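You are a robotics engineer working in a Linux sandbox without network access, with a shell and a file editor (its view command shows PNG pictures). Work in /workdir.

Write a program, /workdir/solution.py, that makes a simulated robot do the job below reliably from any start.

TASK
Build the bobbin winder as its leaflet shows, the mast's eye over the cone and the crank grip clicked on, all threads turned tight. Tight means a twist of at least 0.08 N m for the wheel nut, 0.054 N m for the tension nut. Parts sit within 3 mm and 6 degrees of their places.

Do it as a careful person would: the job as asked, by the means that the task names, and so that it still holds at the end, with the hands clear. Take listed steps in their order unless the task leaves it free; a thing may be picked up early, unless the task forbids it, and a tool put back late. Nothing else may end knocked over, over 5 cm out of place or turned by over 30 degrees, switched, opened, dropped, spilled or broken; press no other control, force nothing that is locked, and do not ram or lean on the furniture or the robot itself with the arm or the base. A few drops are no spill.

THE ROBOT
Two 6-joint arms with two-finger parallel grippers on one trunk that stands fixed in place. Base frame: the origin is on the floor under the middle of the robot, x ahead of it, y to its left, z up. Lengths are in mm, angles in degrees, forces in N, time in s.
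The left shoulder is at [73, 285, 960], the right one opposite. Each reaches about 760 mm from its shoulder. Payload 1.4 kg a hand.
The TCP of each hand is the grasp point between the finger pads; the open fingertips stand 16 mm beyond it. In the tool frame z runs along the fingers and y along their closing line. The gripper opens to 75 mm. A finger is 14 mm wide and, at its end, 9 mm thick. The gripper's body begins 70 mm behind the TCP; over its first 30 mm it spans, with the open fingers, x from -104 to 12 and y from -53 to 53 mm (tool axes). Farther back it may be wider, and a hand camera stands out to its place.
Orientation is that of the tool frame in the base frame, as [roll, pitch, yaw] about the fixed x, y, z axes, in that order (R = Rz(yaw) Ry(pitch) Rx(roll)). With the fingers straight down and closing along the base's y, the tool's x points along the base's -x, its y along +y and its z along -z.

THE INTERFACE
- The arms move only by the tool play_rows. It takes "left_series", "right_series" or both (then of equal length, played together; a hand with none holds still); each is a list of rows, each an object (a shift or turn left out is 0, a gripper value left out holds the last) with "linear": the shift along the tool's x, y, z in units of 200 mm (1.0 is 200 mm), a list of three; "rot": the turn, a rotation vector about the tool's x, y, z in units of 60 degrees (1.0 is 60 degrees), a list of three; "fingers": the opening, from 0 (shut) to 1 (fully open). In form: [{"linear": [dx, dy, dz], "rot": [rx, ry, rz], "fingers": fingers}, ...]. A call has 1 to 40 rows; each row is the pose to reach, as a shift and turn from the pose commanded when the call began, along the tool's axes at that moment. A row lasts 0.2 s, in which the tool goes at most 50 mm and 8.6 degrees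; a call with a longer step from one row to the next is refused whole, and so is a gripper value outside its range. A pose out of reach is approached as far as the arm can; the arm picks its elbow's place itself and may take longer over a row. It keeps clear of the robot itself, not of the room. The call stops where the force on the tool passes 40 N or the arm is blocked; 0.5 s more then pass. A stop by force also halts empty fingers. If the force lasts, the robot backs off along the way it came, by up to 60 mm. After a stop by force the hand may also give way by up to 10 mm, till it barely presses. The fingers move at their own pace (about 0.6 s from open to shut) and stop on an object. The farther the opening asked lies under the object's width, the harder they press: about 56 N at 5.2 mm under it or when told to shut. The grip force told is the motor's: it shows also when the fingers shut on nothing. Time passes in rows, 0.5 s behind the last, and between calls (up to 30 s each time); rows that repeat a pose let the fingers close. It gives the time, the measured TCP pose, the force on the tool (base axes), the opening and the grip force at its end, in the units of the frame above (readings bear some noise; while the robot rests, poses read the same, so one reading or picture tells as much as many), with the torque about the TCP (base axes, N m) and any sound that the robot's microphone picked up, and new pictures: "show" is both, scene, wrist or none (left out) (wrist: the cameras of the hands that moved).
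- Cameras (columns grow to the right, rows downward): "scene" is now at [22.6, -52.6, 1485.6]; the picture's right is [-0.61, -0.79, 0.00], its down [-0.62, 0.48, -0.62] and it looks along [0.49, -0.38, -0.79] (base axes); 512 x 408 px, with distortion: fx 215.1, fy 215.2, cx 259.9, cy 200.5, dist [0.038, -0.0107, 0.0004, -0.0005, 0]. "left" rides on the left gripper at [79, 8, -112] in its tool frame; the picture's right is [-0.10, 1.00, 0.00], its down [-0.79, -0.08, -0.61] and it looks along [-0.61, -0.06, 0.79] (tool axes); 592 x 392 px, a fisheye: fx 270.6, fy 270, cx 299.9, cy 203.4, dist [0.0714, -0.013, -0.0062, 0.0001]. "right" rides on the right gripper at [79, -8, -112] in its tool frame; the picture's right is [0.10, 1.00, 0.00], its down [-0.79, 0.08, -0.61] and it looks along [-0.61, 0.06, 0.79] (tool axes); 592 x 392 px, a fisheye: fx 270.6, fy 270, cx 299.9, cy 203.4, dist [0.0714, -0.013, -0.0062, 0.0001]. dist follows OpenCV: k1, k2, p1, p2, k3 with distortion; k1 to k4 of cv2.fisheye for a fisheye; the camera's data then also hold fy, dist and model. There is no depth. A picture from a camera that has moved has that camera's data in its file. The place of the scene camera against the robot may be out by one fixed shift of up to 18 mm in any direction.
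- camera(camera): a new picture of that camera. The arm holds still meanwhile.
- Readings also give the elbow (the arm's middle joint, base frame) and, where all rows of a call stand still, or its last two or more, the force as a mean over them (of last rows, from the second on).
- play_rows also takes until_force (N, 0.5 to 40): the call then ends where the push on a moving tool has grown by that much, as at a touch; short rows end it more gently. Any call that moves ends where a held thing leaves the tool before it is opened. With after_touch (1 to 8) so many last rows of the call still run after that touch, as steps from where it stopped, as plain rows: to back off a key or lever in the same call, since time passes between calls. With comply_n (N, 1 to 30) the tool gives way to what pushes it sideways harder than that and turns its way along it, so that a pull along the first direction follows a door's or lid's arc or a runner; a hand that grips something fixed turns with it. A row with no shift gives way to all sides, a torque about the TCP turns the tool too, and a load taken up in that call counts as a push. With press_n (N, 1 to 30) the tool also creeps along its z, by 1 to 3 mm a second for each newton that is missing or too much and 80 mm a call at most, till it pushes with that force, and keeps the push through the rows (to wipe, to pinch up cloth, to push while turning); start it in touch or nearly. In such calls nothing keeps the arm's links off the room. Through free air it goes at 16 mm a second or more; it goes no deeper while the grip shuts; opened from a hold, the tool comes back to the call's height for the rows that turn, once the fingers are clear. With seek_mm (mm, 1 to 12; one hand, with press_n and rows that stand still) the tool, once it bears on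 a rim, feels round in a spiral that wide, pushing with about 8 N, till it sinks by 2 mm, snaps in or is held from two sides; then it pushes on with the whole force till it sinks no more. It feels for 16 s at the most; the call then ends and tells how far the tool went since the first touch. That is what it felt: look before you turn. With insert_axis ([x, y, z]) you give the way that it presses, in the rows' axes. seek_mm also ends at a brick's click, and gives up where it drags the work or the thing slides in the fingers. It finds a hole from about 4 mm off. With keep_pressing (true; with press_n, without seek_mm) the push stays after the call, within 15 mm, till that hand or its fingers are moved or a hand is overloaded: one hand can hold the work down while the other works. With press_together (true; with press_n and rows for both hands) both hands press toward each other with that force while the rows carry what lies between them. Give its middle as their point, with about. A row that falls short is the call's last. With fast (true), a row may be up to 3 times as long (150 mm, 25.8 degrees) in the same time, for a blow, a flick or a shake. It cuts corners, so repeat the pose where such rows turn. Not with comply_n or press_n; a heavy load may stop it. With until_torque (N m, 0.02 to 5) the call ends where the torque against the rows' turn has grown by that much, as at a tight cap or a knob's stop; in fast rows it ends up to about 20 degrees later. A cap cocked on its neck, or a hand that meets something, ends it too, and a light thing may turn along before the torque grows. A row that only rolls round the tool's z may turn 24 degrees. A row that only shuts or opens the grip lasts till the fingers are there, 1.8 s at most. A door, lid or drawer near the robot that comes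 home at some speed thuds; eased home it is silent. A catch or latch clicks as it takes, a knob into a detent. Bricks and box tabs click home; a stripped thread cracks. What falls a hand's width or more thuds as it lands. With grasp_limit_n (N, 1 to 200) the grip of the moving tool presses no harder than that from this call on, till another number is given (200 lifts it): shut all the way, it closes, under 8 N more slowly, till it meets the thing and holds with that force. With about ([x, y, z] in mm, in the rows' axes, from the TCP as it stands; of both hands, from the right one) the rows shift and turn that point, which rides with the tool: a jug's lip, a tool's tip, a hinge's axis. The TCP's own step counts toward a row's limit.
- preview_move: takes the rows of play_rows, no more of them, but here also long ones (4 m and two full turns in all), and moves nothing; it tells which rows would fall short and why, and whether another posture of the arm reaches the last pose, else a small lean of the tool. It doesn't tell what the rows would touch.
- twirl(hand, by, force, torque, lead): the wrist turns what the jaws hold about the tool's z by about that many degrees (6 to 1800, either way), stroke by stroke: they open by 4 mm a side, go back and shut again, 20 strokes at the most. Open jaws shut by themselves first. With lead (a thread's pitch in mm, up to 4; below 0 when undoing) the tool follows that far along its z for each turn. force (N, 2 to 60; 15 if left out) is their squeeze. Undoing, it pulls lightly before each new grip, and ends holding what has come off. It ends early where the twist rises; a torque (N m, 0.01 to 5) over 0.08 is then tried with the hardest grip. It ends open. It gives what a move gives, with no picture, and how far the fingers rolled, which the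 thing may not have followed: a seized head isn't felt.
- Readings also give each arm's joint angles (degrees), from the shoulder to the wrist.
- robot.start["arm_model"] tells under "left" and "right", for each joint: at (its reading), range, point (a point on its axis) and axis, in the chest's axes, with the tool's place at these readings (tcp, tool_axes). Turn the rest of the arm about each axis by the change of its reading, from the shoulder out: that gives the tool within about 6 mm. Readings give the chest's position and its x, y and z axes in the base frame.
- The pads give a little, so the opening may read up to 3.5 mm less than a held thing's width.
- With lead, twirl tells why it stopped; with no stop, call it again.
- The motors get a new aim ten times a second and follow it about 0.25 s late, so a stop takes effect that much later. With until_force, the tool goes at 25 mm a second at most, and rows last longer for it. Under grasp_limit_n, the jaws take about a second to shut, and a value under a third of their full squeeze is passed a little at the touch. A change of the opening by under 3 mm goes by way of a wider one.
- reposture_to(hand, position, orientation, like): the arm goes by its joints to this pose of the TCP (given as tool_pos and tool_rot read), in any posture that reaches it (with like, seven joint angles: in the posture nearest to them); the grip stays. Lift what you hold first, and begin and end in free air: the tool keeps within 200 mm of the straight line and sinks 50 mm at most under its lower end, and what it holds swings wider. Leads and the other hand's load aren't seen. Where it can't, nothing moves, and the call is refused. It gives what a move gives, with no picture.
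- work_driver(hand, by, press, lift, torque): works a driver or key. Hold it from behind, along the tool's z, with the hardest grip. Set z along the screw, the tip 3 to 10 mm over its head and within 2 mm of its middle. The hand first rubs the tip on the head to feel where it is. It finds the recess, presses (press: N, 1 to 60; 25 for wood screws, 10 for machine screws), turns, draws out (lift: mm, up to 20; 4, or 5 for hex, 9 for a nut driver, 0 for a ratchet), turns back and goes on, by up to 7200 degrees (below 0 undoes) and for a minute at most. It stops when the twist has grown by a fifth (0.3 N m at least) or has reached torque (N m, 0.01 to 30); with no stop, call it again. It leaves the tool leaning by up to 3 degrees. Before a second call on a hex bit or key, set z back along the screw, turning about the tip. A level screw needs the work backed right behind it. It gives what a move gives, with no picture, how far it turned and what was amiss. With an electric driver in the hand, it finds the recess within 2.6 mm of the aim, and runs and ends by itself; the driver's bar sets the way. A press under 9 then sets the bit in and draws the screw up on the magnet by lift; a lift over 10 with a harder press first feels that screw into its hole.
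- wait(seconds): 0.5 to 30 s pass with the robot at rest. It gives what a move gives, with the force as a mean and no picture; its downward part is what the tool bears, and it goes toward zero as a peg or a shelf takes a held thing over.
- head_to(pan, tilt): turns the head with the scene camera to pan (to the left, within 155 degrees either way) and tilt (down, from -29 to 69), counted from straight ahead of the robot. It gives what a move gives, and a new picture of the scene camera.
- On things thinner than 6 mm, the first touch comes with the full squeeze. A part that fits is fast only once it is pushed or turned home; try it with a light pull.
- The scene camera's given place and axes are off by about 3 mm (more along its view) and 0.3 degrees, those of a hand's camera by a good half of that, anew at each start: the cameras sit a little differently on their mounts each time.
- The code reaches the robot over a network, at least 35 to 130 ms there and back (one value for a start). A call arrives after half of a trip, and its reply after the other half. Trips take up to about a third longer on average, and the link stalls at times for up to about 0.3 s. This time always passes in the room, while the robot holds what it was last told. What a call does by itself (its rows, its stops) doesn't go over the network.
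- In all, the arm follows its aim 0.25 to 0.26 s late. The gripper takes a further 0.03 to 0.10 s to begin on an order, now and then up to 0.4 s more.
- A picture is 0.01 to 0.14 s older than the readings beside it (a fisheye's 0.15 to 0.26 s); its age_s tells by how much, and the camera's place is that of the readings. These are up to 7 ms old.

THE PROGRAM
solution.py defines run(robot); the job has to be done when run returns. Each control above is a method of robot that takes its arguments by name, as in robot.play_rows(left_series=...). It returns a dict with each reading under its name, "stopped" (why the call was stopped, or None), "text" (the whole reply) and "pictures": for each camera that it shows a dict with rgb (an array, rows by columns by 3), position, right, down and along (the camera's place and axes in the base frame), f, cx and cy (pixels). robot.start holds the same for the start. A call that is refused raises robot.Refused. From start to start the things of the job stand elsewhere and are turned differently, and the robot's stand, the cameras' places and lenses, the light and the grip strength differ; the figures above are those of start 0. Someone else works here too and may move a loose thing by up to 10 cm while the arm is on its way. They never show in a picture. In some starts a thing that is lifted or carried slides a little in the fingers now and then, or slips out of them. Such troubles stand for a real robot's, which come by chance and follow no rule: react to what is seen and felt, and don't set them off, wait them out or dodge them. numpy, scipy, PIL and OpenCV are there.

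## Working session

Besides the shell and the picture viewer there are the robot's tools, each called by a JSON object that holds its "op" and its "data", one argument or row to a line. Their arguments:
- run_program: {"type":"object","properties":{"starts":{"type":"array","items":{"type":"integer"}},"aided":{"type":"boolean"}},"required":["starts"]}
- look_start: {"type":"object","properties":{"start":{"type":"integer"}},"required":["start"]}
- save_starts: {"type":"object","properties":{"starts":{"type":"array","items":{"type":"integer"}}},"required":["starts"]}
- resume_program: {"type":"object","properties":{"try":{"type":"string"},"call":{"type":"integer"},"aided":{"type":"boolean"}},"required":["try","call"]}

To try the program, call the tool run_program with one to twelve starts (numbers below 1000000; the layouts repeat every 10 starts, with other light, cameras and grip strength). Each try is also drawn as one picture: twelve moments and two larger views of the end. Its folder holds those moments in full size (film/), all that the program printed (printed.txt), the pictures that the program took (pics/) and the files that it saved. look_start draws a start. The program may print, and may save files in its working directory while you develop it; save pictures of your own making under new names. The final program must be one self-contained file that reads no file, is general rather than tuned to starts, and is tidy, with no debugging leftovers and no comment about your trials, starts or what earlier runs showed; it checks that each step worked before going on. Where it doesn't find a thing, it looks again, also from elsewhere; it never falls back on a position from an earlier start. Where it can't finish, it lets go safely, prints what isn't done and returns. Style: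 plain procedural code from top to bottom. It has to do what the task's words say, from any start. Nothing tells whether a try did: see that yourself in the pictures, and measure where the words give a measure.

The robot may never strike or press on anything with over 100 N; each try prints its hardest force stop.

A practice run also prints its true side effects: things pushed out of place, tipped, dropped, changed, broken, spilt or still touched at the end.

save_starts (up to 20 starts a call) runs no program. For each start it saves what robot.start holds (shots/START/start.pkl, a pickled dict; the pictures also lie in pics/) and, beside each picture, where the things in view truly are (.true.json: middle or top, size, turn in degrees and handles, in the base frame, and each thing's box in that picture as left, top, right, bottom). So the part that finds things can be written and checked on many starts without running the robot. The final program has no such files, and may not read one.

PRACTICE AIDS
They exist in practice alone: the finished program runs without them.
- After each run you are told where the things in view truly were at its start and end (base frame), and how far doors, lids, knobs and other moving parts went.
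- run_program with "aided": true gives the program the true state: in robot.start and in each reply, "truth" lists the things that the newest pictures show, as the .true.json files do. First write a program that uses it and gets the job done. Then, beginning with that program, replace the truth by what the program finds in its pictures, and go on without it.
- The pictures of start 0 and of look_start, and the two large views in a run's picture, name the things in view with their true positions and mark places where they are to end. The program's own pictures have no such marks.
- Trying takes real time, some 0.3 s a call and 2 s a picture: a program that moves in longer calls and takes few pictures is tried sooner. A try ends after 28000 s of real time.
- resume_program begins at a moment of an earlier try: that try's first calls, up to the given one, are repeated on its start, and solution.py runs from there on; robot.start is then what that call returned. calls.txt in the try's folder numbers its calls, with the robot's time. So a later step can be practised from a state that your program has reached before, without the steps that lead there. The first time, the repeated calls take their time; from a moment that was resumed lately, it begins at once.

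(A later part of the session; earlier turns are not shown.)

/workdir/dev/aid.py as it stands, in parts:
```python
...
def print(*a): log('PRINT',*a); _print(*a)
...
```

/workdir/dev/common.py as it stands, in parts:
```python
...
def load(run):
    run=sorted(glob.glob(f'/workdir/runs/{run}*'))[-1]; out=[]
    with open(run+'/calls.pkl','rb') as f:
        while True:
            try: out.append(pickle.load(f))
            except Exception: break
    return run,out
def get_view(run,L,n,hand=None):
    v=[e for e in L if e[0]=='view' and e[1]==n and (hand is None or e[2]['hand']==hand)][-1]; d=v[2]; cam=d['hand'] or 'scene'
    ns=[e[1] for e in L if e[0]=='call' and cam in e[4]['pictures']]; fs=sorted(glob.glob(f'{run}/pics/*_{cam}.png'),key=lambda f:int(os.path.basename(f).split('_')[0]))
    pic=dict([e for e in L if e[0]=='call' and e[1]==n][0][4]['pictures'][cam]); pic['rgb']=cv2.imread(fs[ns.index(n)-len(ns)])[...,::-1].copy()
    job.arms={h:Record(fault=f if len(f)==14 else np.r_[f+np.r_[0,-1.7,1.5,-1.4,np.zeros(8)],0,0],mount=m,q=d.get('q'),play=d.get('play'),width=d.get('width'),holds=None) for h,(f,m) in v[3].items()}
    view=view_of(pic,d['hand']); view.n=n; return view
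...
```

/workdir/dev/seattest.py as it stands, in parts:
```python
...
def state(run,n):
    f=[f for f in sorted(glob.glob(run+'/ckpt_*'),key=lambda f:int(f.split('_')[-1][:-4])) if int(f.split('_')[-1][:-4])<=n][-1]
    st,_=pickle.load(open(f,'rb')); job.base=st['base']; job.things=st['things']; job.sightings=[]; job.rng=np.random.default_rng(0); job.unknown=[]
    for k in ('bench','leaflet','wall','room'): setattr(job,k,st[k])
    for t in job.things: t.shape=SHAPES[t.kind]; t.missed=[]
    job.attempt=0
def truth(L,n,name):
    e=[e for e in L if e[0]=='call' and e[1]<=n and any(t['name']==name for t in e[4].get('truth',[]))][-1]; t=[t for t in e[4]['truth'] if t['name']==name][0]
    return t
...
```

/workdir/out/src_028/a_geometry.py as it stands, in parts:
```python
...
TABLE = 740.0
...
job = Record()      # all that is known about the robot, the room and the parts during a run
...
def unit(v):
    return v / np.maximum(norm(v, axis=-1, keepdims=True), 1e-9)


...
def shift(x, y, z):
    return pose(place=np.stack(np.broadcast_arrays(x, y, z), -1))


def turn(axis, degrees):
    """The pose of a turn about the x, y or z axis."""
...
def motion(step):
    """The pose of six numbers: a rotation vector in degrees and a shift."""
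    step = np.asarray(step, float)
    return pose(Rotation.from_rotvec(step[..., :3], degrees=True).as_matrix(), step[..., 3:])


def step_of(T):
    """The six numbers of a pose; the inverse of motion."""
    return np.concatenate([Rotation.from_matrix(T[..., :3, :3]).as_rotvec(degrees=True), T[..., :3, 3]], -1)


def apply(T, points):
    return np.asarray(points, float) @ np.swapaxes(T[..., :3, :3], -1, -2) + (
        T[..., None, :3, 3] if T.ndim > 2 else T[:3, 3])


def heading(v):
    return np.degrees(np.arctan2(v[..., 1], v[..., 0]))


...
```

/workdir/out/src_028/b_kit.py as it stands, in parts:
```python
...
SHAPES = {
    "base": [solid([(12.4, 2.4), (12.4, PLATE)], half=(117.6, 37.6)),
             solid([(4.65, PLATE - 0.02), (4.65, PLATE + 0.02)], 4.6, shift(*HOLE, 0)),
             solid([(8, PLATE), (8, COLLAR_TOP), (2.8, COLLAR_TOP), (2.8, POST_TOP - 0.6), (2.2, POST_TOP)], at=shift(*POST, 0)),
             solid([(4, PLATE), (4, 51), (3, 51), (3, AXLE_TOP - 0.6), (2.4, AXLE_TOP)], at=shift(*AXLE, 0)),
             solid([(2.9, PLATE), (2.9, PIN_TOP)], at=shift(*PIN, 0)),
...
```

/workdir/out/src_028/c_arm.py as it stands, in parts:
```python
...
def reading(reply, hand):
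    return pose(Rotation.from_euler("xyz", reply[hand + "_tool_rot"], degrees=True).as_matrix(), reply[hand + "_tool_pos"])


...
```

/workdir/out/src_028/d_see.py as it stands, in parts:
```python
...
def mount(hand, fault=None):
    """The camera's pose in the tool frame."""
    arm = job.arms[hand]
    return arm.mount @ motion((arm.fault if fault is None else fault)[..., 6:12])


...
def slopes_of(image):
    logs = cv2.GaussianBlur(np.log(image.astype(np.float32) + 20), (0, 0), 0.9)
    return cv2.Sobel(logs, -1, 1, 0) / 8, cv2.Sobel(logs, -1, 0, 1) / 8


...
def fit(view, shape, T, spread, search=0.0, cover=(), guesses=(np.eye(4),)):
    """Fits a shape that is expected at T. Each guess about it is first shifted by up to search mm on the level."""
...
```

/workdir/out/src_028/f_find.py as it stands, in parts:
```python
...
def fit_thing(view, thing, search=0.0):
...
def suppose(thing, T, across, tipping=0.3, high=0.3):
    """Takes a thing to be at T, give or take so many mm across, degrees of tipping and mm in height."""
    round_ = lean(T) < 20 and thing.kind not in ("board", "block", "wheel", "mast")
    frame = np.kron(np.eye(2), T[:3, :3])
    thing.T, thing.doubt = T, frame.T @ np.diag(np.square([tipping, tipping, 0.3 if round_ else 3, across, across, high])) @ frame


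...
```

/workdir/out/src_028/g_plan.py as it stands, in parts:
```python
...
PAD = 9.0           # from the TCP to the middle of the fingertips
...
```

View /workdir/out/a.png

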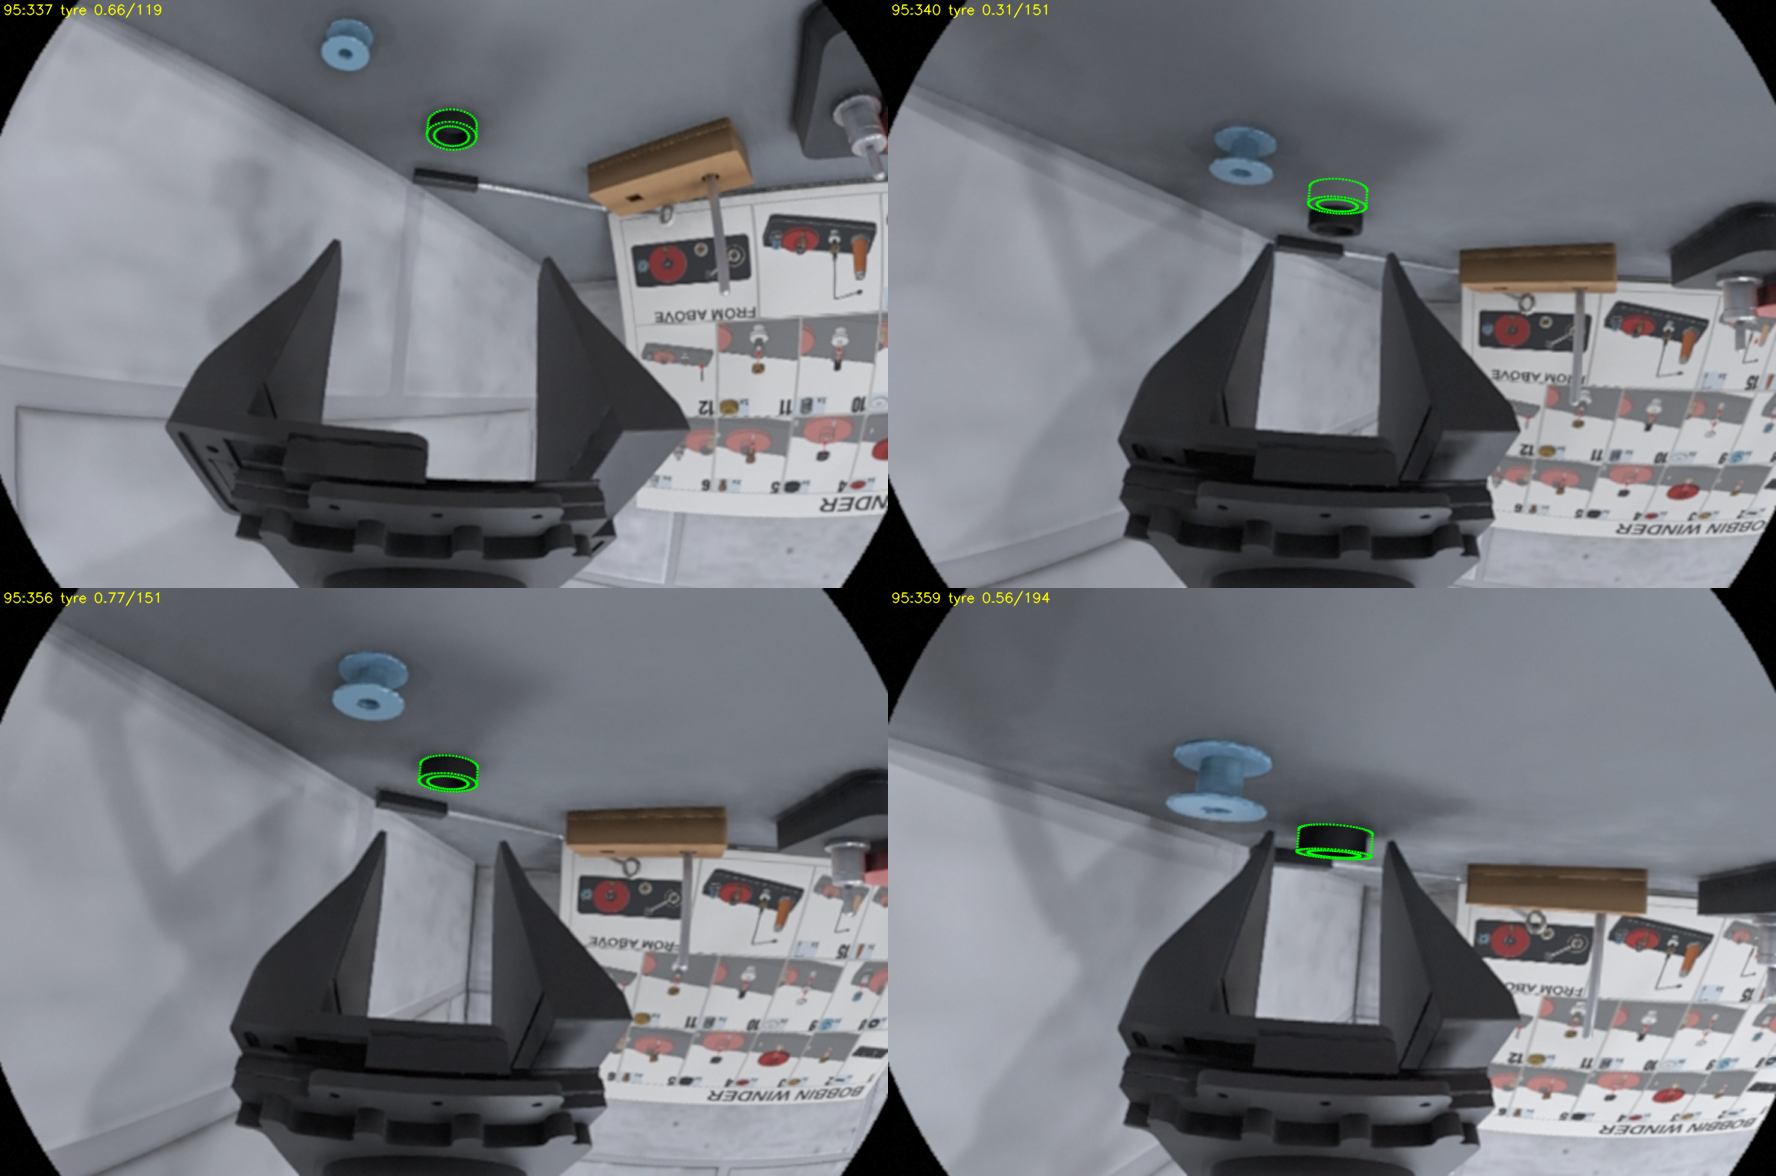

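```bash
cd /workdir; cat > dev/t1.py <<'E'
exec(open('/workdir/dev/seattest.py').read().split("if __name__")[0])
run,L=load('028_start95'); state(run,333)
for n in (337,340,353,356,359):
    v=get_view(run,L,n); e=[e for e in L if e[0]=='fit' and e[1]==n and e[2]=='tyre'][-1]; v.T=e[7]; T=v.T@inv(mount(v.hand))
    t=truth(L,n,'rubber tyre'); b=truth(L,n,'winder base'); B=shift(*b['centre'][:2],TABLE)@turn('z',b['yaw'])
    f=fit(v,SHAPES['tyre'],e[4],(2,2,1,30,30,30),12)
    print(n,'exp',e[3][:3,3],'fit',e[4][:3,3],round(e[5],2),'free',f.T[:3,3],round(f.score,2),'true in model',apply(job.base.T@inv(B),t['centre']),'pad',apply(T,(0,0,PAD)),'eye',v.T[:3,3])
print(job.arms['right'].fault,job.arms['left'].fault)
E
python dev/t1.py; grep -E "^\[[0-9 ]*\] (left|right|base off)" runs/028_start9*/log.txt | cut -c6-150
```

```text
337 exp [697.45 -40.69 739.94] fit [696.1  -37.86 736.55] 0.66 free [702.23 -36.76 731.94] 0.78 true in model [695.93 -39.31 744.  ] pad [649.05 -44.37 837.55] eye [509.28 -68.95 877.06]
340 exp [696.31 -38.29 739.84] fit [697.31 -36.5  741.75] 0.31 free [701.35 -35.32 742.94] 0.33 true in model [695.93 -39.31 744.  ] pad [662.53 -50.62 788.12] eye [ 528.43 -108.54  807.16]
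353 exp [696.31 -38.29 739.84] fit [700.92 -34.93 738.98] 0.74 free [705.15 -34.16 736.02] 0.79 true in model [695.93 -39.31 744.  ] pad [647.27 -40.97 836.84] eye [507.81 -66.52 876.84]
356 exp [700.24 -35.43 739.81] fit [702.23 -33.65 739.72] 0.77 free [704.31 -32.5  738.86] 0.8 true in model [695.93 -39.31 744.  ] pad [669.55 -49.71 790.77] eye [ 541.63 -120.36  809.33]
359 exp [702.23 -33.65 739.81] fit [702.44 -33.62 740.  ] 0.56 free [712.51 -29.41 738.14] 0.61 true in model [695.93 -39.31 744.  ] pad [702.02 -33.63 751.94] eye [ 573.96 -104.63  768.11]
[ 2.58 -0.67  0.71 -5.12 -1.53 -3.04 -0.2   0.35  0.16  1.26  0.05 -3.52  0.11 -1.14] [ 1.55 -1.12  0.95 -0.09  1.01  3.58  0.07 -0.02  0.17  1.08  0.23  3.18  0.11 -0.42]
028_start90/log.txt:[63 100] left [ 1.6 -0.8  1.8 -1.2 -1.3  1.6 -0.1  0.   0.2 -0.3  0.8  1.3 -0.2  0.5] 1
028_start90/log.txt:[63 100] right [-0.3 -0.9  1.1 -0.5 -2.2  0.6 -0.   0.  -0.2  1.2 -0.3 -1.8 -0.1 -0.8] 9
028_start90/log.txt:[63 100] base off [ 0.    0.   -0.49 11.07 -0.39  0.  ] wall 592.0
028_start91/log.txt:[67 108] left [-0.2 -0.7  0.8 -4.6 -2.9 -1.1 -0.1  0.1  0.1  0.7  0.8  0.6  0.4 -1.1] 7
028_start91/log.txt:[67 108] right [-1.1 -2.4  1.6 -2.1 -1.  -3.4 -0.2  0.1 -0.2 -0.2  0.4 -3.8 -0.3  0.2] 7
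028_start91/log.txt:[67 108] base off [ 0.    0.   -1.27 19.07  0.77  0.  ] wall 590.0
028_start92/log.txt:[65 102] left [-0.6 -1.4  1.1 -0.5  1.2  2.2 -0.2  0.1  0.2 -0.1  0.2 -0.4 -0.2 -0.2] 10
028_start92/log.txt:[65 102] right [-0.4 -2.4  2.   0.5 -0.  -4.3  0.   0.  -0.  -0.9  0.6 -2.1 -0.6 -0.1] 7
028_start92/log.txt:[65 102] base off [ 0.    0.   -0.41 -0.86  1.86  0.  ] wall 590.0
028_start93/log.txt:[63 102] left [ 0.4 -0.7  1.1  0.8 -0.  -0.3  0.   0.1  0.1 -0.1 -0.5  1.   0.3 -1. ] 7
028_start93/log.txt:[63 102] right [ 1.  -1.   1.1 -0.9 -0.9  1.9 -0.3  0.2 -0.   0.1 -0.2  0.1  0.1 -0.6] 8
028_start93/log.txt:[63 102] base off [ 0.    0.    0.55 -2.61 -0.68  0.  ] wall 608.0
028_start94/log.txt:[65 112] left [ 1.3 -1.2  1.2 -0.5  0.4  1.1 -0.2 -0.1  0.2 -0.1  0.5  1.7  0.2 -0.6] 9
028_start94/log.txt:[65 112] right [ 1.2 -0.7  0.7 -2.9  0.3 -1.1 -0.   0.1 -0.1 -0.1  2.   0.1 -0.1 -1.1] 7
028_start94/log.txt:[65 112] base off [ 0.    0.    1.59 -7.8   8.73  0.  ] wall 594.0
028_start95/log.txt:[63 99] left [ 1.5 -1.   0.9 -0.1  1.   3.7  0.1 -0.1  0.2  1.2  0.4  3.3  0.1 -0.4] 9
028_start95/log.txt:[63 99] right [ 2.5 -0.7  0.7 -5.1 -1.5 -3.  -0.2  0.4  0.2  1.2  0.  -3.5  0.1 -1.1] 6
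028_start95/log.txt:[63 99] base off [ 0.    0.    1.79 -7.32 11.47  0.  ] wall 588.0
028_start96/log.txt:[69 117] left [ 0.4 -0.6  1.3 -1.5 -2.1  1.5 -0.2  0.1  0.1 -0.4  1.   2.1  0.2 -1.1] 8
028_start96/log.txt:[69 117] right [-0.9 -1.8  2.  -0.3  1.3 -1.7 -0.2  0.2 -0.   2.5  0.  -3.2 -1.1 -1.1] 9
028_start96/log.txt:[69 117] base off [ 0.    0.   -0.1   4.56 -0.98  0.  ] wall 586.0
028_start97/log.txt:[63 96] left [ 0.5 -1.4  1.9  0.2  0.4 -0.8  0.  -0.   0.  -1.   1.7 -0.9  0.5 -1.1] 6
028_start97/log.txt:[63 96] right [ 1.7 -1.2  0.8 -0.9 -2.5 -0.5 -0.1  0.2 -0.1 -0.8  1.4 -2.   0.1 -0.3] 11
028_start97/log.txt:[63 96] base off [0.   0.   0.85 5.96 1.22 0.  ] wall 592.0
028_start98/log.txt:[65 102] left [ 0.4 -1.3  1.1 -1.6 -0.6  1.5 -0.1  0.1  0.2  1.8  0.2 -4.1  0.3 -0.5] 8
028_start98/log.txt:[65 102] right [ 0.1 -1.1  1.1 -1.6  0.  -0.9  0.   0.  -0.2  1.8  0.7 -0.5 -0.4 -0.7] 9
028_start98/log.txt:[65 102] base off [ 0.    0.   -0.04  3.86  4.23  0.  ] wall 584.0
028_start99/log.txt:[65 102] left [ 1.3 -0.3  1.7 -2.  -2.2 -1.4 -0.6  0.   0.3  0.5  0.3  0.9 -0.1 -1.4] 8
028_start99/log.txt:[65 102] right [ 0.3 -1.8  2.  -2.8  1.2  0.4 -0.1  0.1 -0.1 -1.8  0.5  0.  -0.2 -0.6] 7
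028_start99/log.txt:[65 102] base off [ 0.    0.    0.53  0.98 -4.58  0.  ] wall 602.0
```

```bash
cd /workdir; cat >> dev/t1.py <<'E'
for n in (337,340,353,356,359):
    v=get_view(run,L,n); r=[e for e in L if e[0]=='call' and e[1]<=n and 'right_tool_pos' in e[4]][-1][4]
    print(n,apply(reading(r,'right'),(0,0,PAD)),r['right_joint angles'],truth(L,n,'rubber tyre')['centre'])
print(truth(L,359,'winder base'),job.base.T[:3,3],heading(job.base.T[:3,0]))
print(truth(L,363,'rubber tyre'),truth(L,371,'rubber tyre'))
E
python dev/t1.py | tail -7; awk '/STEP tyre 0/,/RESULT bobbin/' runs/027_start85/log.txt | grep -E "pick|see|laid"| cut -c1-170;  grep -E "^\[[0-9 ]*\] (left|right|base off)" runs/027_start85/log.txt
```

```text
337 [640.53 -74.69 824.6 ] [23.2, 68.4, 0.0, 36.3, 40.9, 100.2, 11.7] [686.0, -59.0, 744.0]
340 [656.28 -81.83 772.34] [20.2, 64.4, 0.0, 60.7, 10.8, 90.0, -1.1] [686.0, -59.0, 744.0]
353 [638.91 -71.36 823.98] [23.6, 68.5, 0.0, 36.0, 41.2, 100.2, 11.6] [686.0, -59.0, 744.0]
356 [663.35 -80.89 775.28] [18.9, 66.0, 0.0, 57.1, 12.7, 84.8, -5.5] [686.0, -59.0, 744.0]
359 [695.84 -64.43 736.89] [19.4, 84.7, 0.0, 28.5, 21.5, 84.9, -5.4] [686.0, -59.0, 744.0]
{'name': 'winder base', 'centre': [486.0, 178.0, 772.0], 'size': [260.0, 100.0, 64.0], 'yaw': -45.0, 'tilt': 0, 'foot_top_z': [740.0, 804.0]} [488.83 191.51 740.  ] -43.260575410006496
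{'name': 'rubber tyre', 'centre': [722.0, -29.0, 744.0], 'size': [27.0, 27.0, 9.0], 'yaw': 147.0, 'tilt': 0, 'foot_top_z': [740.0, 749.0]} {'name': 'rubber tyre', 'centre': [722.0, -29.0, 744.0], 'size': [27.0, 27.0, 9.0], 'yaw': 147.0, 'tilt': 0, 'foot_top_z': [740.0, 749.0]}
[281 600]   see tyre insp 0.55 0.75 [-5.   1.4 -3.7]
[281 600]  pick tyre right tilt 50 at [-6.  3. 18.]
[284 607]   see tyre pick 0.14 0.13 [ 3.8 -7.4  0.5]
[297 635]   see tyre insp 0.5 0.7 [4.4 0.4 0.3]
[297 635]  pick tyre right tilt 50 at [-6.  3. 18.]
[300 642]   see tyre pick 0.8 0.75 [2.6 2.6 0.2]
[304 651]   see tyre pick 0.5 0.7 [1.  1.9 0.2]
[307 654]  picked w 24.8 sc 0.59 slip [-0.2  0.2  0.   0.5  0.2  2. ] err [-0.4 -5.8 -1.5  1. ]
[315 668]  laid tyre [425. -98. 740.] err [ 3.7  9.1 -0.5  0. ]
[320 679]   see tyre insp 0.82 0.8 [ 8.6  3.2 -0.9]
[320 679]  pick tyre left tilt 20 at [ 0.  3. 19.]
[323 682]   see tyre pick 0.84 0.79 [ 2.   0.4 -1. ]
[326 688]   see tyre pick 0.79 0.76 [-0.3  0.8 -0.8]
[329 692]  picked w 25.6 sc 0.78 slip [-0.4  0.   0.  -0.3 -0.5  0.5] err [-2.3 -0.   0.6  0. ]
[344 721]  seated True 1 seen [0.5 0.1 0.6] true [0.4 0.9 1.2 0. ]
[349 734]   see bobbin insp 0.77 0.92 [-0.6  2.9 -1.1]
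[349 734]  pick bobbin right tilt 45 at [-5.  4. 17.]
[352 738]   see bobbin pick 0.79 0.89 [ 1.1 -1.4  0.6]
[355 744]   see bobbin pick 0.71 0.75 [ 0.5  3.2 -0. ]
[357 746]   see bobbin pick 0.71 0.77 [ 1.2 -2.6 -0. ]
[360 751]   see bobbin pick 0.7 0.78 [-0.4  2.4  0. ]
[364 757]  picked w 18.9 sc 0.65 slip [ 0.4  0.4 -0.   0.  -0.3  1.1] err [-1.6 -2.4 -0.5  0. ]
[382 791]  seated True 2 seen [-0.1  0.1  0.4] true [-0.3  0.1  0.3  0. ]
[65 105] left [ 1.6 -1.2  1.1 -0.1  1.   3.5  0.1  0.2  0.1  3.6  0.6 -0.1  0.1 -0.4] 9
[65 105] right [ 2.4 -1.9  1.2 -5.3 -1.3 -2.6 -0.1 -0.1 -0.1  0.3  0.4  1.8 -0.3 -0.3] 7
[65 105] base off [ 0.    0.    1.88 -8.06 11.94  0.  ] wall 588.0
```

```bash
cd /workdir; cat dev/picks.py; ls dev; ls out/picks | head -3; ls out/picks | wc -l; cat dev/picktest.py
```

```text
import re,glob,sys,numpy as np,collections
D=collections.defaultdict(list)
for f in sorted(glob.glob('/workdir/runs/02[4-9]_*/log.txt')+glob.glob('/workdir/runs/0[3-9]*/log.txt')):
    if len(sys.argv)>1 and sys.argv[1] not in f: continue
    cur=None
    for l in open(f):
        if re.search(r'\]  pick ',l): cur=[]; n0=l.split()[0]
        m=re.search(r'see (.*) pick (\S+) (\S+) \[(.*)\]',l)
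        if m and cur is not None: cur.append((m[1],float(m[2]),float(m[3]),np.array(m[4].split(),float)))
        m=re.search(r'picked w (\S+) sc (\S+) .* err \[(.*?)\]',l)
        if m and cur: D[cur[0][0]].append((f.split('/')[-2][-2:]+n0,cur,np.array(m[3].split(),float)))
for k,v in D.items():
    s2=np.array([np.hypot(*c[1][3][:2]) for _,c,_ in v if len(c)>1]); tot=np.array([np.hypot(*sum(x[3] for x in c[1:])[:2]) for _,c,_ in v if len(c)>1])
    print(f'{k:12s} n={len(v)} first sc {np.percentile([c[0][1] for _,c,_ in v],[0,10,50]).round(2)} col {np.percentile([c[0][2] for _,c,_ in v],[0,10,50]).round(2)} | 2nd sc {np.percentile([c[1][1] for _,c,_ in v if len(c)>1],[0,10,50]).round(2)} shift {np.percentile(s2,[50,90,100]).round(1)} total {np.percentile(tot,[50,90,100]).round(1)} looks {np.mean([len(c) for _,c,_ in v]):.1f}')
__pycache__
aid.py
aims.py
base0.py
bias.py
build.sh
cal1.py
cal2.py
cal3.py
cal4.py
calls.py
closeups.py
common.py
conefit.py
conefit2.py
conefit3.py
cones.py
conetest.py
conetest2.py
conetest3.py
crop.py
crops.py
data.py
dimbase.py
dimfit.py
dims.py
dims2.py
dims3.py
dims4.py
exp1.py
exp10.py
exp11.py
exp2.py
exp3.py
exp4.py
exp5.py
exp6.py
exp7.py
exp8.py
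exp9.py
findtest.py
fing.py
fing2.py
fing3.py
fits.py
fric.py
fric2.py
fric3.py
heldmast.py
hist.py
hook.py
joints.py
jplot.py
kin.py
l2.sh
l5.py
lag.py
layouts.py
leaf.py
lg.sh
lib0.py
maps.py
masts.py
masttest.py
mock.py
mont.py
moves.py
old_handle.py
parts0.py
picks.py
pickset.py
picktest.py
picktest2.py
picktest3.py
pics.py
plantest.py
put.py
qs.py
reach.py
resid.py
resid2.py
rodtest.py
rodtest2.py
room0.py
seattest.py
seattest2.py
show5.py
show5b.py
showfit.py
showparts.py
showtag.py
slips.py
sub.py
t1.py
topview.py
tr.py
vis.py
w.py
zoom.py
025_start70.pkl
025_start72.pkl
025_start74.pkl
15
exec(open('/workdir/dev/common.py').read())
import collections
items=[m for f in sorted(glob.glob('/workdir/out/picks/*.pkl')) for m in pickle.load(open(f,'rb'))]
def cands(view,part,search):
    cover=others(part,part.T[:3,3]); fs=fits(view,part.shape,part.T,part.doubt+blur_of(view,part),search,cover)
    for f in fs:
        c=silhouette(view,part.shape,f.T,cover); f.colour=likeness(sample(tints(view),c),part.kind).mean() if len(c) else 0.
        f.off=norm((f.T-part.T)[:2,3])
    return fs
def variant(m,part,search,cum,wc,wd,mix):
    h=m.T0[2,3]; T=m.T0; first=None
    for i,(v,_,_) in enumerate(m.pics):
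        start=T if cum or first is None else first
        suppose(part,shift(0,0,h-start[2,3])@start,1.3)
        f=max(cands(v,part,8 if not i else search),key=lambda f:f.score+wc*f.colour-wd*f.off*(i>0))
        if f.score>.42 and (f.colour>.15 or f.score>.55): T=f.T if not i else pose(f.T[:3,:3],(1-mix)*T[:3,3]+mix*f.T[:3,3])
        if first is None: first=T
    return T
V=eval(sys.argv[1]); R=collections.defaultdict(list)
for m in items:
    if len(sys.argv)>2 and m.kind not in sys.argv[2].split(','): continue
    vars(job).update(m.job); part=[t for t in job.things if t.kind==m.kind and t.T is None][0]
    for t in job.things: t.shape=SHAPES[t.kind]
    for v,_,_ in m.pics: v.slopes=slopes_of(v.rgb)
    v=m.pics[-1][0]; y=(v.T@inv(mount(m.hand)))[:3,1]; errs=[]
    for T in [m.pics[-1][1]]+[variant(m,part,*k) for k in V]:
        d=apply(T,(0,0,m.tall/2))-apply(v.T,m.true); d-=y*(d@y); errs.append(norm(d))
    R[m.kind].append(errs)
    if max(errs)>3.2: print(m.tag,m.kind,np.round(errs,1))
    for v,_,_ in m.pics: del v.slopes; vars(v).pop('tints',None)
for k,v in R.items(): print(f'{k:12s}',len(v),np.sqrt(np.mean(np.square(v),0)).round(2))
print('all',np.sqrt(np.mean(np.square(np.vstack(list(R.values()))),0)).round(2))
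```

```bash
cd /workdir; cat dev/pickset.py
```

```text
# collects the looks of every pick that is followed by a measure with the base in view
exec(open('/workdir/dev/seattest.py').read().split("if __name__")[0])
import re,copy
NAMES={'washer':'thrust washer','wheel':'drive wheel','wheel nut':'wheel nut','crank grip':'crank grip','spindle':'winder spindle','tyre':'rubber tyre','bobbin':'plastic bobbin','disc':'tension disc','spring':'tension spring','tension nut':'tension nut','rod':'cone rod','seat':'cone seat','cone':'winding cone'}
os.makedirs('/workdir/out/picks',exist_ok=True)
for run in sorted(glob.glob('/workdir/runs/'+sys.argv[1])):
    lines=open(run+'/log.txt').read().split('\n'); run,L=load(run.split('/')[-1]); looks=[]; items=[]
    for i,l in enumerate(lines):
        if not l.startswith('['): continue
        n=int(l[1:].split()[0]); m=re.search(r'\]  pick (.*) (left|right) ',l)
        if m: looks=[]; kind=m[1]
        elif 'see ' in l and ' pick ' in l: looks.append(n)
        elif 'laid' in l or 'PRINT' in l: looks=[]
        elif '  near' in l and looks and kind in NAMES:
            state(run,n); part=[t for t in job.things if t.kind==kind and not t.done][0]; e0=[e for e in L if e[0]=='fit' and e[2]==kind and e[1]==looks[0]][0]; part.T=None; ts=[]
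            for n2 in [int(x[1:].split()[0]) for x in lines[i:i+8] if '  near' in x or '  touch' in x][:3]:
                v=get_view(run,L,n2); b=sight_base(v,keep=False); anchor(v,False); c=[e for e in L if e[0]=='call' and e[1]==n2][0][4].get('truth',[])
                bs=[t for t in c if t['name']=='winder base']; c=[t for t in c if t['name']==NAMES[kind]]
                if not c or not bs or b.score<.55: continue
                B=shift(*bs[0]['centre'][:2],TABLE)@turn('z',bs[0]['yaw']); t=max(c,key=lambda t:t['centre'][2])
                if t['tilt']<5: ts.append(apply(inv(v.T)@job.base.T@inv(B),t['centre']))
            if ts:
                pics=[]
                for m in looks:
                    e=[e for e in L if e[0]=='fit' and e[2]==kind and e[1]==m][-1]; w=get_view(run,L,m); w.T=e[7]; del w.slopes; pics.append((w,e[4],e[5]))
                items.append(Record(tag=f'{run[-2:]}:{looks[0]}',kind=kind,true=np.mean(ts,0),tall=t['size'][2],T0=e0[3],pics=pics,job={k:copy.copy(x) for k,x in vars(job).items() if k!='rng'},hand=v.hand))
            looks=[]
    pickle.dump(items,open(f'/workdir/out/picks/{run[-11:]}.pkl','wb')); print(run,len(items),flush=True)
```

```bash
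cd /workdir; (python dev/pickset.py '028_start9[0-4]' > out/f1.txt 2>&1 &) ; python dev/pickset.py '028_start9[5-9]'; sleep 5; cat out/f1.txt
cat > dev/picktest4.py <<'E'
exec(open('/workdir/dev/common.py').read())
import collections
items=[m for f in sorted(glob.glob('/workdir/out/picks/*.pkl')) for m in pickle.load(open(f,'rb'))]
def variant(m,part,a1,z1,s1,a2,z2,s2,mix):
    h=m.T0[2,3]; T=m.T0; ok=1
    for i,(v,_,_) in enumerate(m.pics[:2]):
        a,z,s,share=((a1,z1,s1,1),(a2,z2,s2,mix))[i]
        suppose(part,shift(0,0,h-T[2,3])@T,a,0.3,z); seen=T if i else part.T
        f=fit_thing(v,part,s)
        if f.good or f.score>.55: T=seen@motion(share*step_of(inv(seen)@f.T))
        elif not i: ok=0
    return T,ok
V=eval(sys.argv[1]); R=collections.defaultdict(list); bad=np.zeros(len(V)); S=collections.defaultdict(list)
for m in items:
    vars(job).update(m.job); part=[t for t in job.things if t.kind==m.kind and t.T is None][0]
    for t in job.things: t.shape=SHAPES[t.kind]
    for v,_,_ in m.pics: v.slopes=slopes_of(v.rgb)
    v=m.pics[min(1,len(m.pics)-1)][0]; vl=m.pics[-1][0]; y=(v.T@inv(mount(m.hand)))[:3,1]; errs=[]; rs=[variant(m,part,*k) for k in V]; bad+=[1-r[1] for r in rs]
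    el=np.degrees(np.arcsin(unit(vl.T[:3,3]-m.T0[:3,3])[2]))
    for T,_ in rs:
        d=apply(T,(0,0,m.tall/2))-apply(vl.T,m.true); d-=y*(d@y); errs.append(norm(d))
    R[m.kind].append(errs); S['graze' if el<30 else 'mid' if el<45 else 'steep'].append(errs)
    if max(errs)>4: print(m.tag,m.kind,round(el),np.round(errs,1))
    for v,_,_ in m.pics: del v.slopes; vars(v).pop('tints',None)
for k,v in [*R.items(),*S.items()]: print(f'{k:12s}',len(v),np.sqrt(np.mean(np.square(v),0)).round(2))
print('all',np.sqrt(np.mean(np.square(np.vstack(list(R.values()))),0)).round(2),bad)
E
timeout 400 python dev/picktest4.py '[(1.3,.3,8,1.3,.3,0,.5),(3,2,8,1.3,.3,0,.5),(3,2,12,3,2,0,.5),(5,3,12,5,3,0,.5),(5,3,12,5,3,0,1)]'
```

```text
/workdir/runs/028_start95 5
/workdir/runs/028_start96 13
/workdir/runs/028_start97 14
/workdir/runs/028_start98 14
/workdir/runs/028_start99 14
/workdir/runs/028_start90 14
/workdir/runs/028_start91 14
/workdir/runs/028_start92 14
/workdir/runs/028_start93 14
70:263 tyre 41 [1.9 2.7 3.2 3.5 4.3]
70:934 seat 48 [3.4 3.5 3.6 3.7 4.7]
72:262 spindle 38 [0.6 5.4 5.4 1.8 1.8]
72:356 disc 39 [2.5 3.8 3.1 4.4 4.4]
72:921 rod 33 [4.2 4.2 4.2 4.2 4.2]
74:278 spindle 35 [3.  4.7 4.7 5.9 5.9]
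74:808 rod 31 [5.9 5.9 5.7 5.5 5.5]
76:295 tyre 49 [2.6 3.8 3.8 4.6 4.6]
76:354 disc 44 [3.5 4.4 4.4 4.9 4.9]
76:693 seat 8 [2.3 4.3 2.2 3.  3. ]
76:860 cone 32 [5.  5.  5.1 5.1 5.1]
78:275 spindle 25 [1.4 4.3 3.9 4.6 3.7]
78:443 disc 45 [2.3 3.  2.8 2.8 4.1]
81:649 cone 35 [3.2 3.4 3.5 3.6 4.5]
82:262 spindle 39 [2.2 3.  2.9 4.3 4.3]
82:405 disc 40 [4.  5.1 5.  5.7 5.7]
82:652 rod 30 [7.1 7.1 7.1 7.  7. ]
83:255 spindle 69 [3.8 4.2 4.1 4.6 2.9]
83:340 disc 44 [2.3 3.6 3.6 4.1 4.1]
84:313 spindle 33 [2.4 3.  3.3 3.6 4.4]
84:343 tyre 31 [2.3 2.9 3.2 4.  4.5]
84:472 spring 12 [2.3 3.3 4.2 6.4 8.3]
85:86 washer 35 [1.3 1.4 2.1 2.6 4.5]
85:255 spindle 43 [2.8 4.6 4.6 5.8 5.8]
86:313 tyre 50 [2.9 4.  4.  4.5 4.5]
86:446 spring 30 [3.9 3.9 4.1 4.3 5. ]
87:250 spindle 43 [1.8 3.3 3.3 6.8 9.4]
87:289 tyre 36 [4.2 4.8 4.8 5.4 5.2]
87:465 tension nut 31 [3.1 3.9 3.9 5.5 5.8]
89:318 tyre 26 [2.7 4.1 4.1 3.4 2.2]
89:449 spring 17 [4.3 4.4 4.4 4.5 4.3]
90:139 wheel nut 36 [2.8 2.8 3.1 3.4 4.7]
90:405 spring 44 [4.  4.1 4.1 4.2 4.2]
91:384 disc 44 [2.3 3.8 3.4 4.4 4.7]
91:412 disc 39 [2.9 4.1 4.1 4.7 4.7]
91:439 spring 45 [1.4 1.7 1.7 2.8 4.3]
93:143 wheel nut 50 [3.2 3.  3.  3.2 4.5]
93:390 spring 73 [2.2 2.9 3.6 4.5 5.9]
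93:699 cone 38 [29.  29.  29.1 29.1 29.6]
95:199 wheel nut 50 [3.2 3.1 3.3 3.3 4.5]
96:554 seat 10 [ 7.3  9.5  9.5 10.3 10.3]
97:266 tyre 36 [3.6 4.1 4.1 4.3 4.1]
97:394 spring 32 [2.7 2.5 3.2 3.8 6.1]
98:326 spindle 19 [4.  4.9 5.  5.6 5.9]
98:404 tyre 22 [3.1 4.2 4.4 6.2 7.4]
98:654 rod 30 [7.4 7.3 7.3 7.2 7.2]
99:179 wheel nut 50 [2.7 2.8 3.2 3.5 4.6]
99:312 tyre 41 [3.5 4.4 4.4 4.9 4.9]
washer       23 [1.38 1.42 1.51 1.68 2.21]
wheel        23 [1.62 1.6  1.6  1.61 1.69]
wheel nut    23 [1.93 2.1  2.18 2.37 2.67]
crank grip   23 [1.38 1.33 1.26 1.21 1.16]
spindle      22 [2.1  3.09 3.07 3.8  4.  ]
tyre         21 [2.73 3.32 3.4  3.8  3.84]
bobbin       19 [1.39 1.33 1.28 1.29 1.45]
disc         42 [1.9  2.77 2.76 3.25 3.3 ]
spring       21 [2.23 2.25 2.47 2.94 3.57]
tension nut  20 [1.43 1.54 1.53 1.8  2.03]
rod          19 [3.41 3.37 3.37 3.31 3.26]
seat         22 [2.23 2.71 2.61 2.79 2.98]
cone         21 [6.58 6.59 6.61 6.62 6.77]
mid          165 [3.05 3.34 3.36 3.61 3.77]
graze        47 [2.38 2.77 2.74 3.01 3.17]
steep        87 [1.71 1.82 1.86 2.03 2.22]
all [2.62 2.89 2.9  3.13 3.29] [0. 0. 1. 1. 1.]
```

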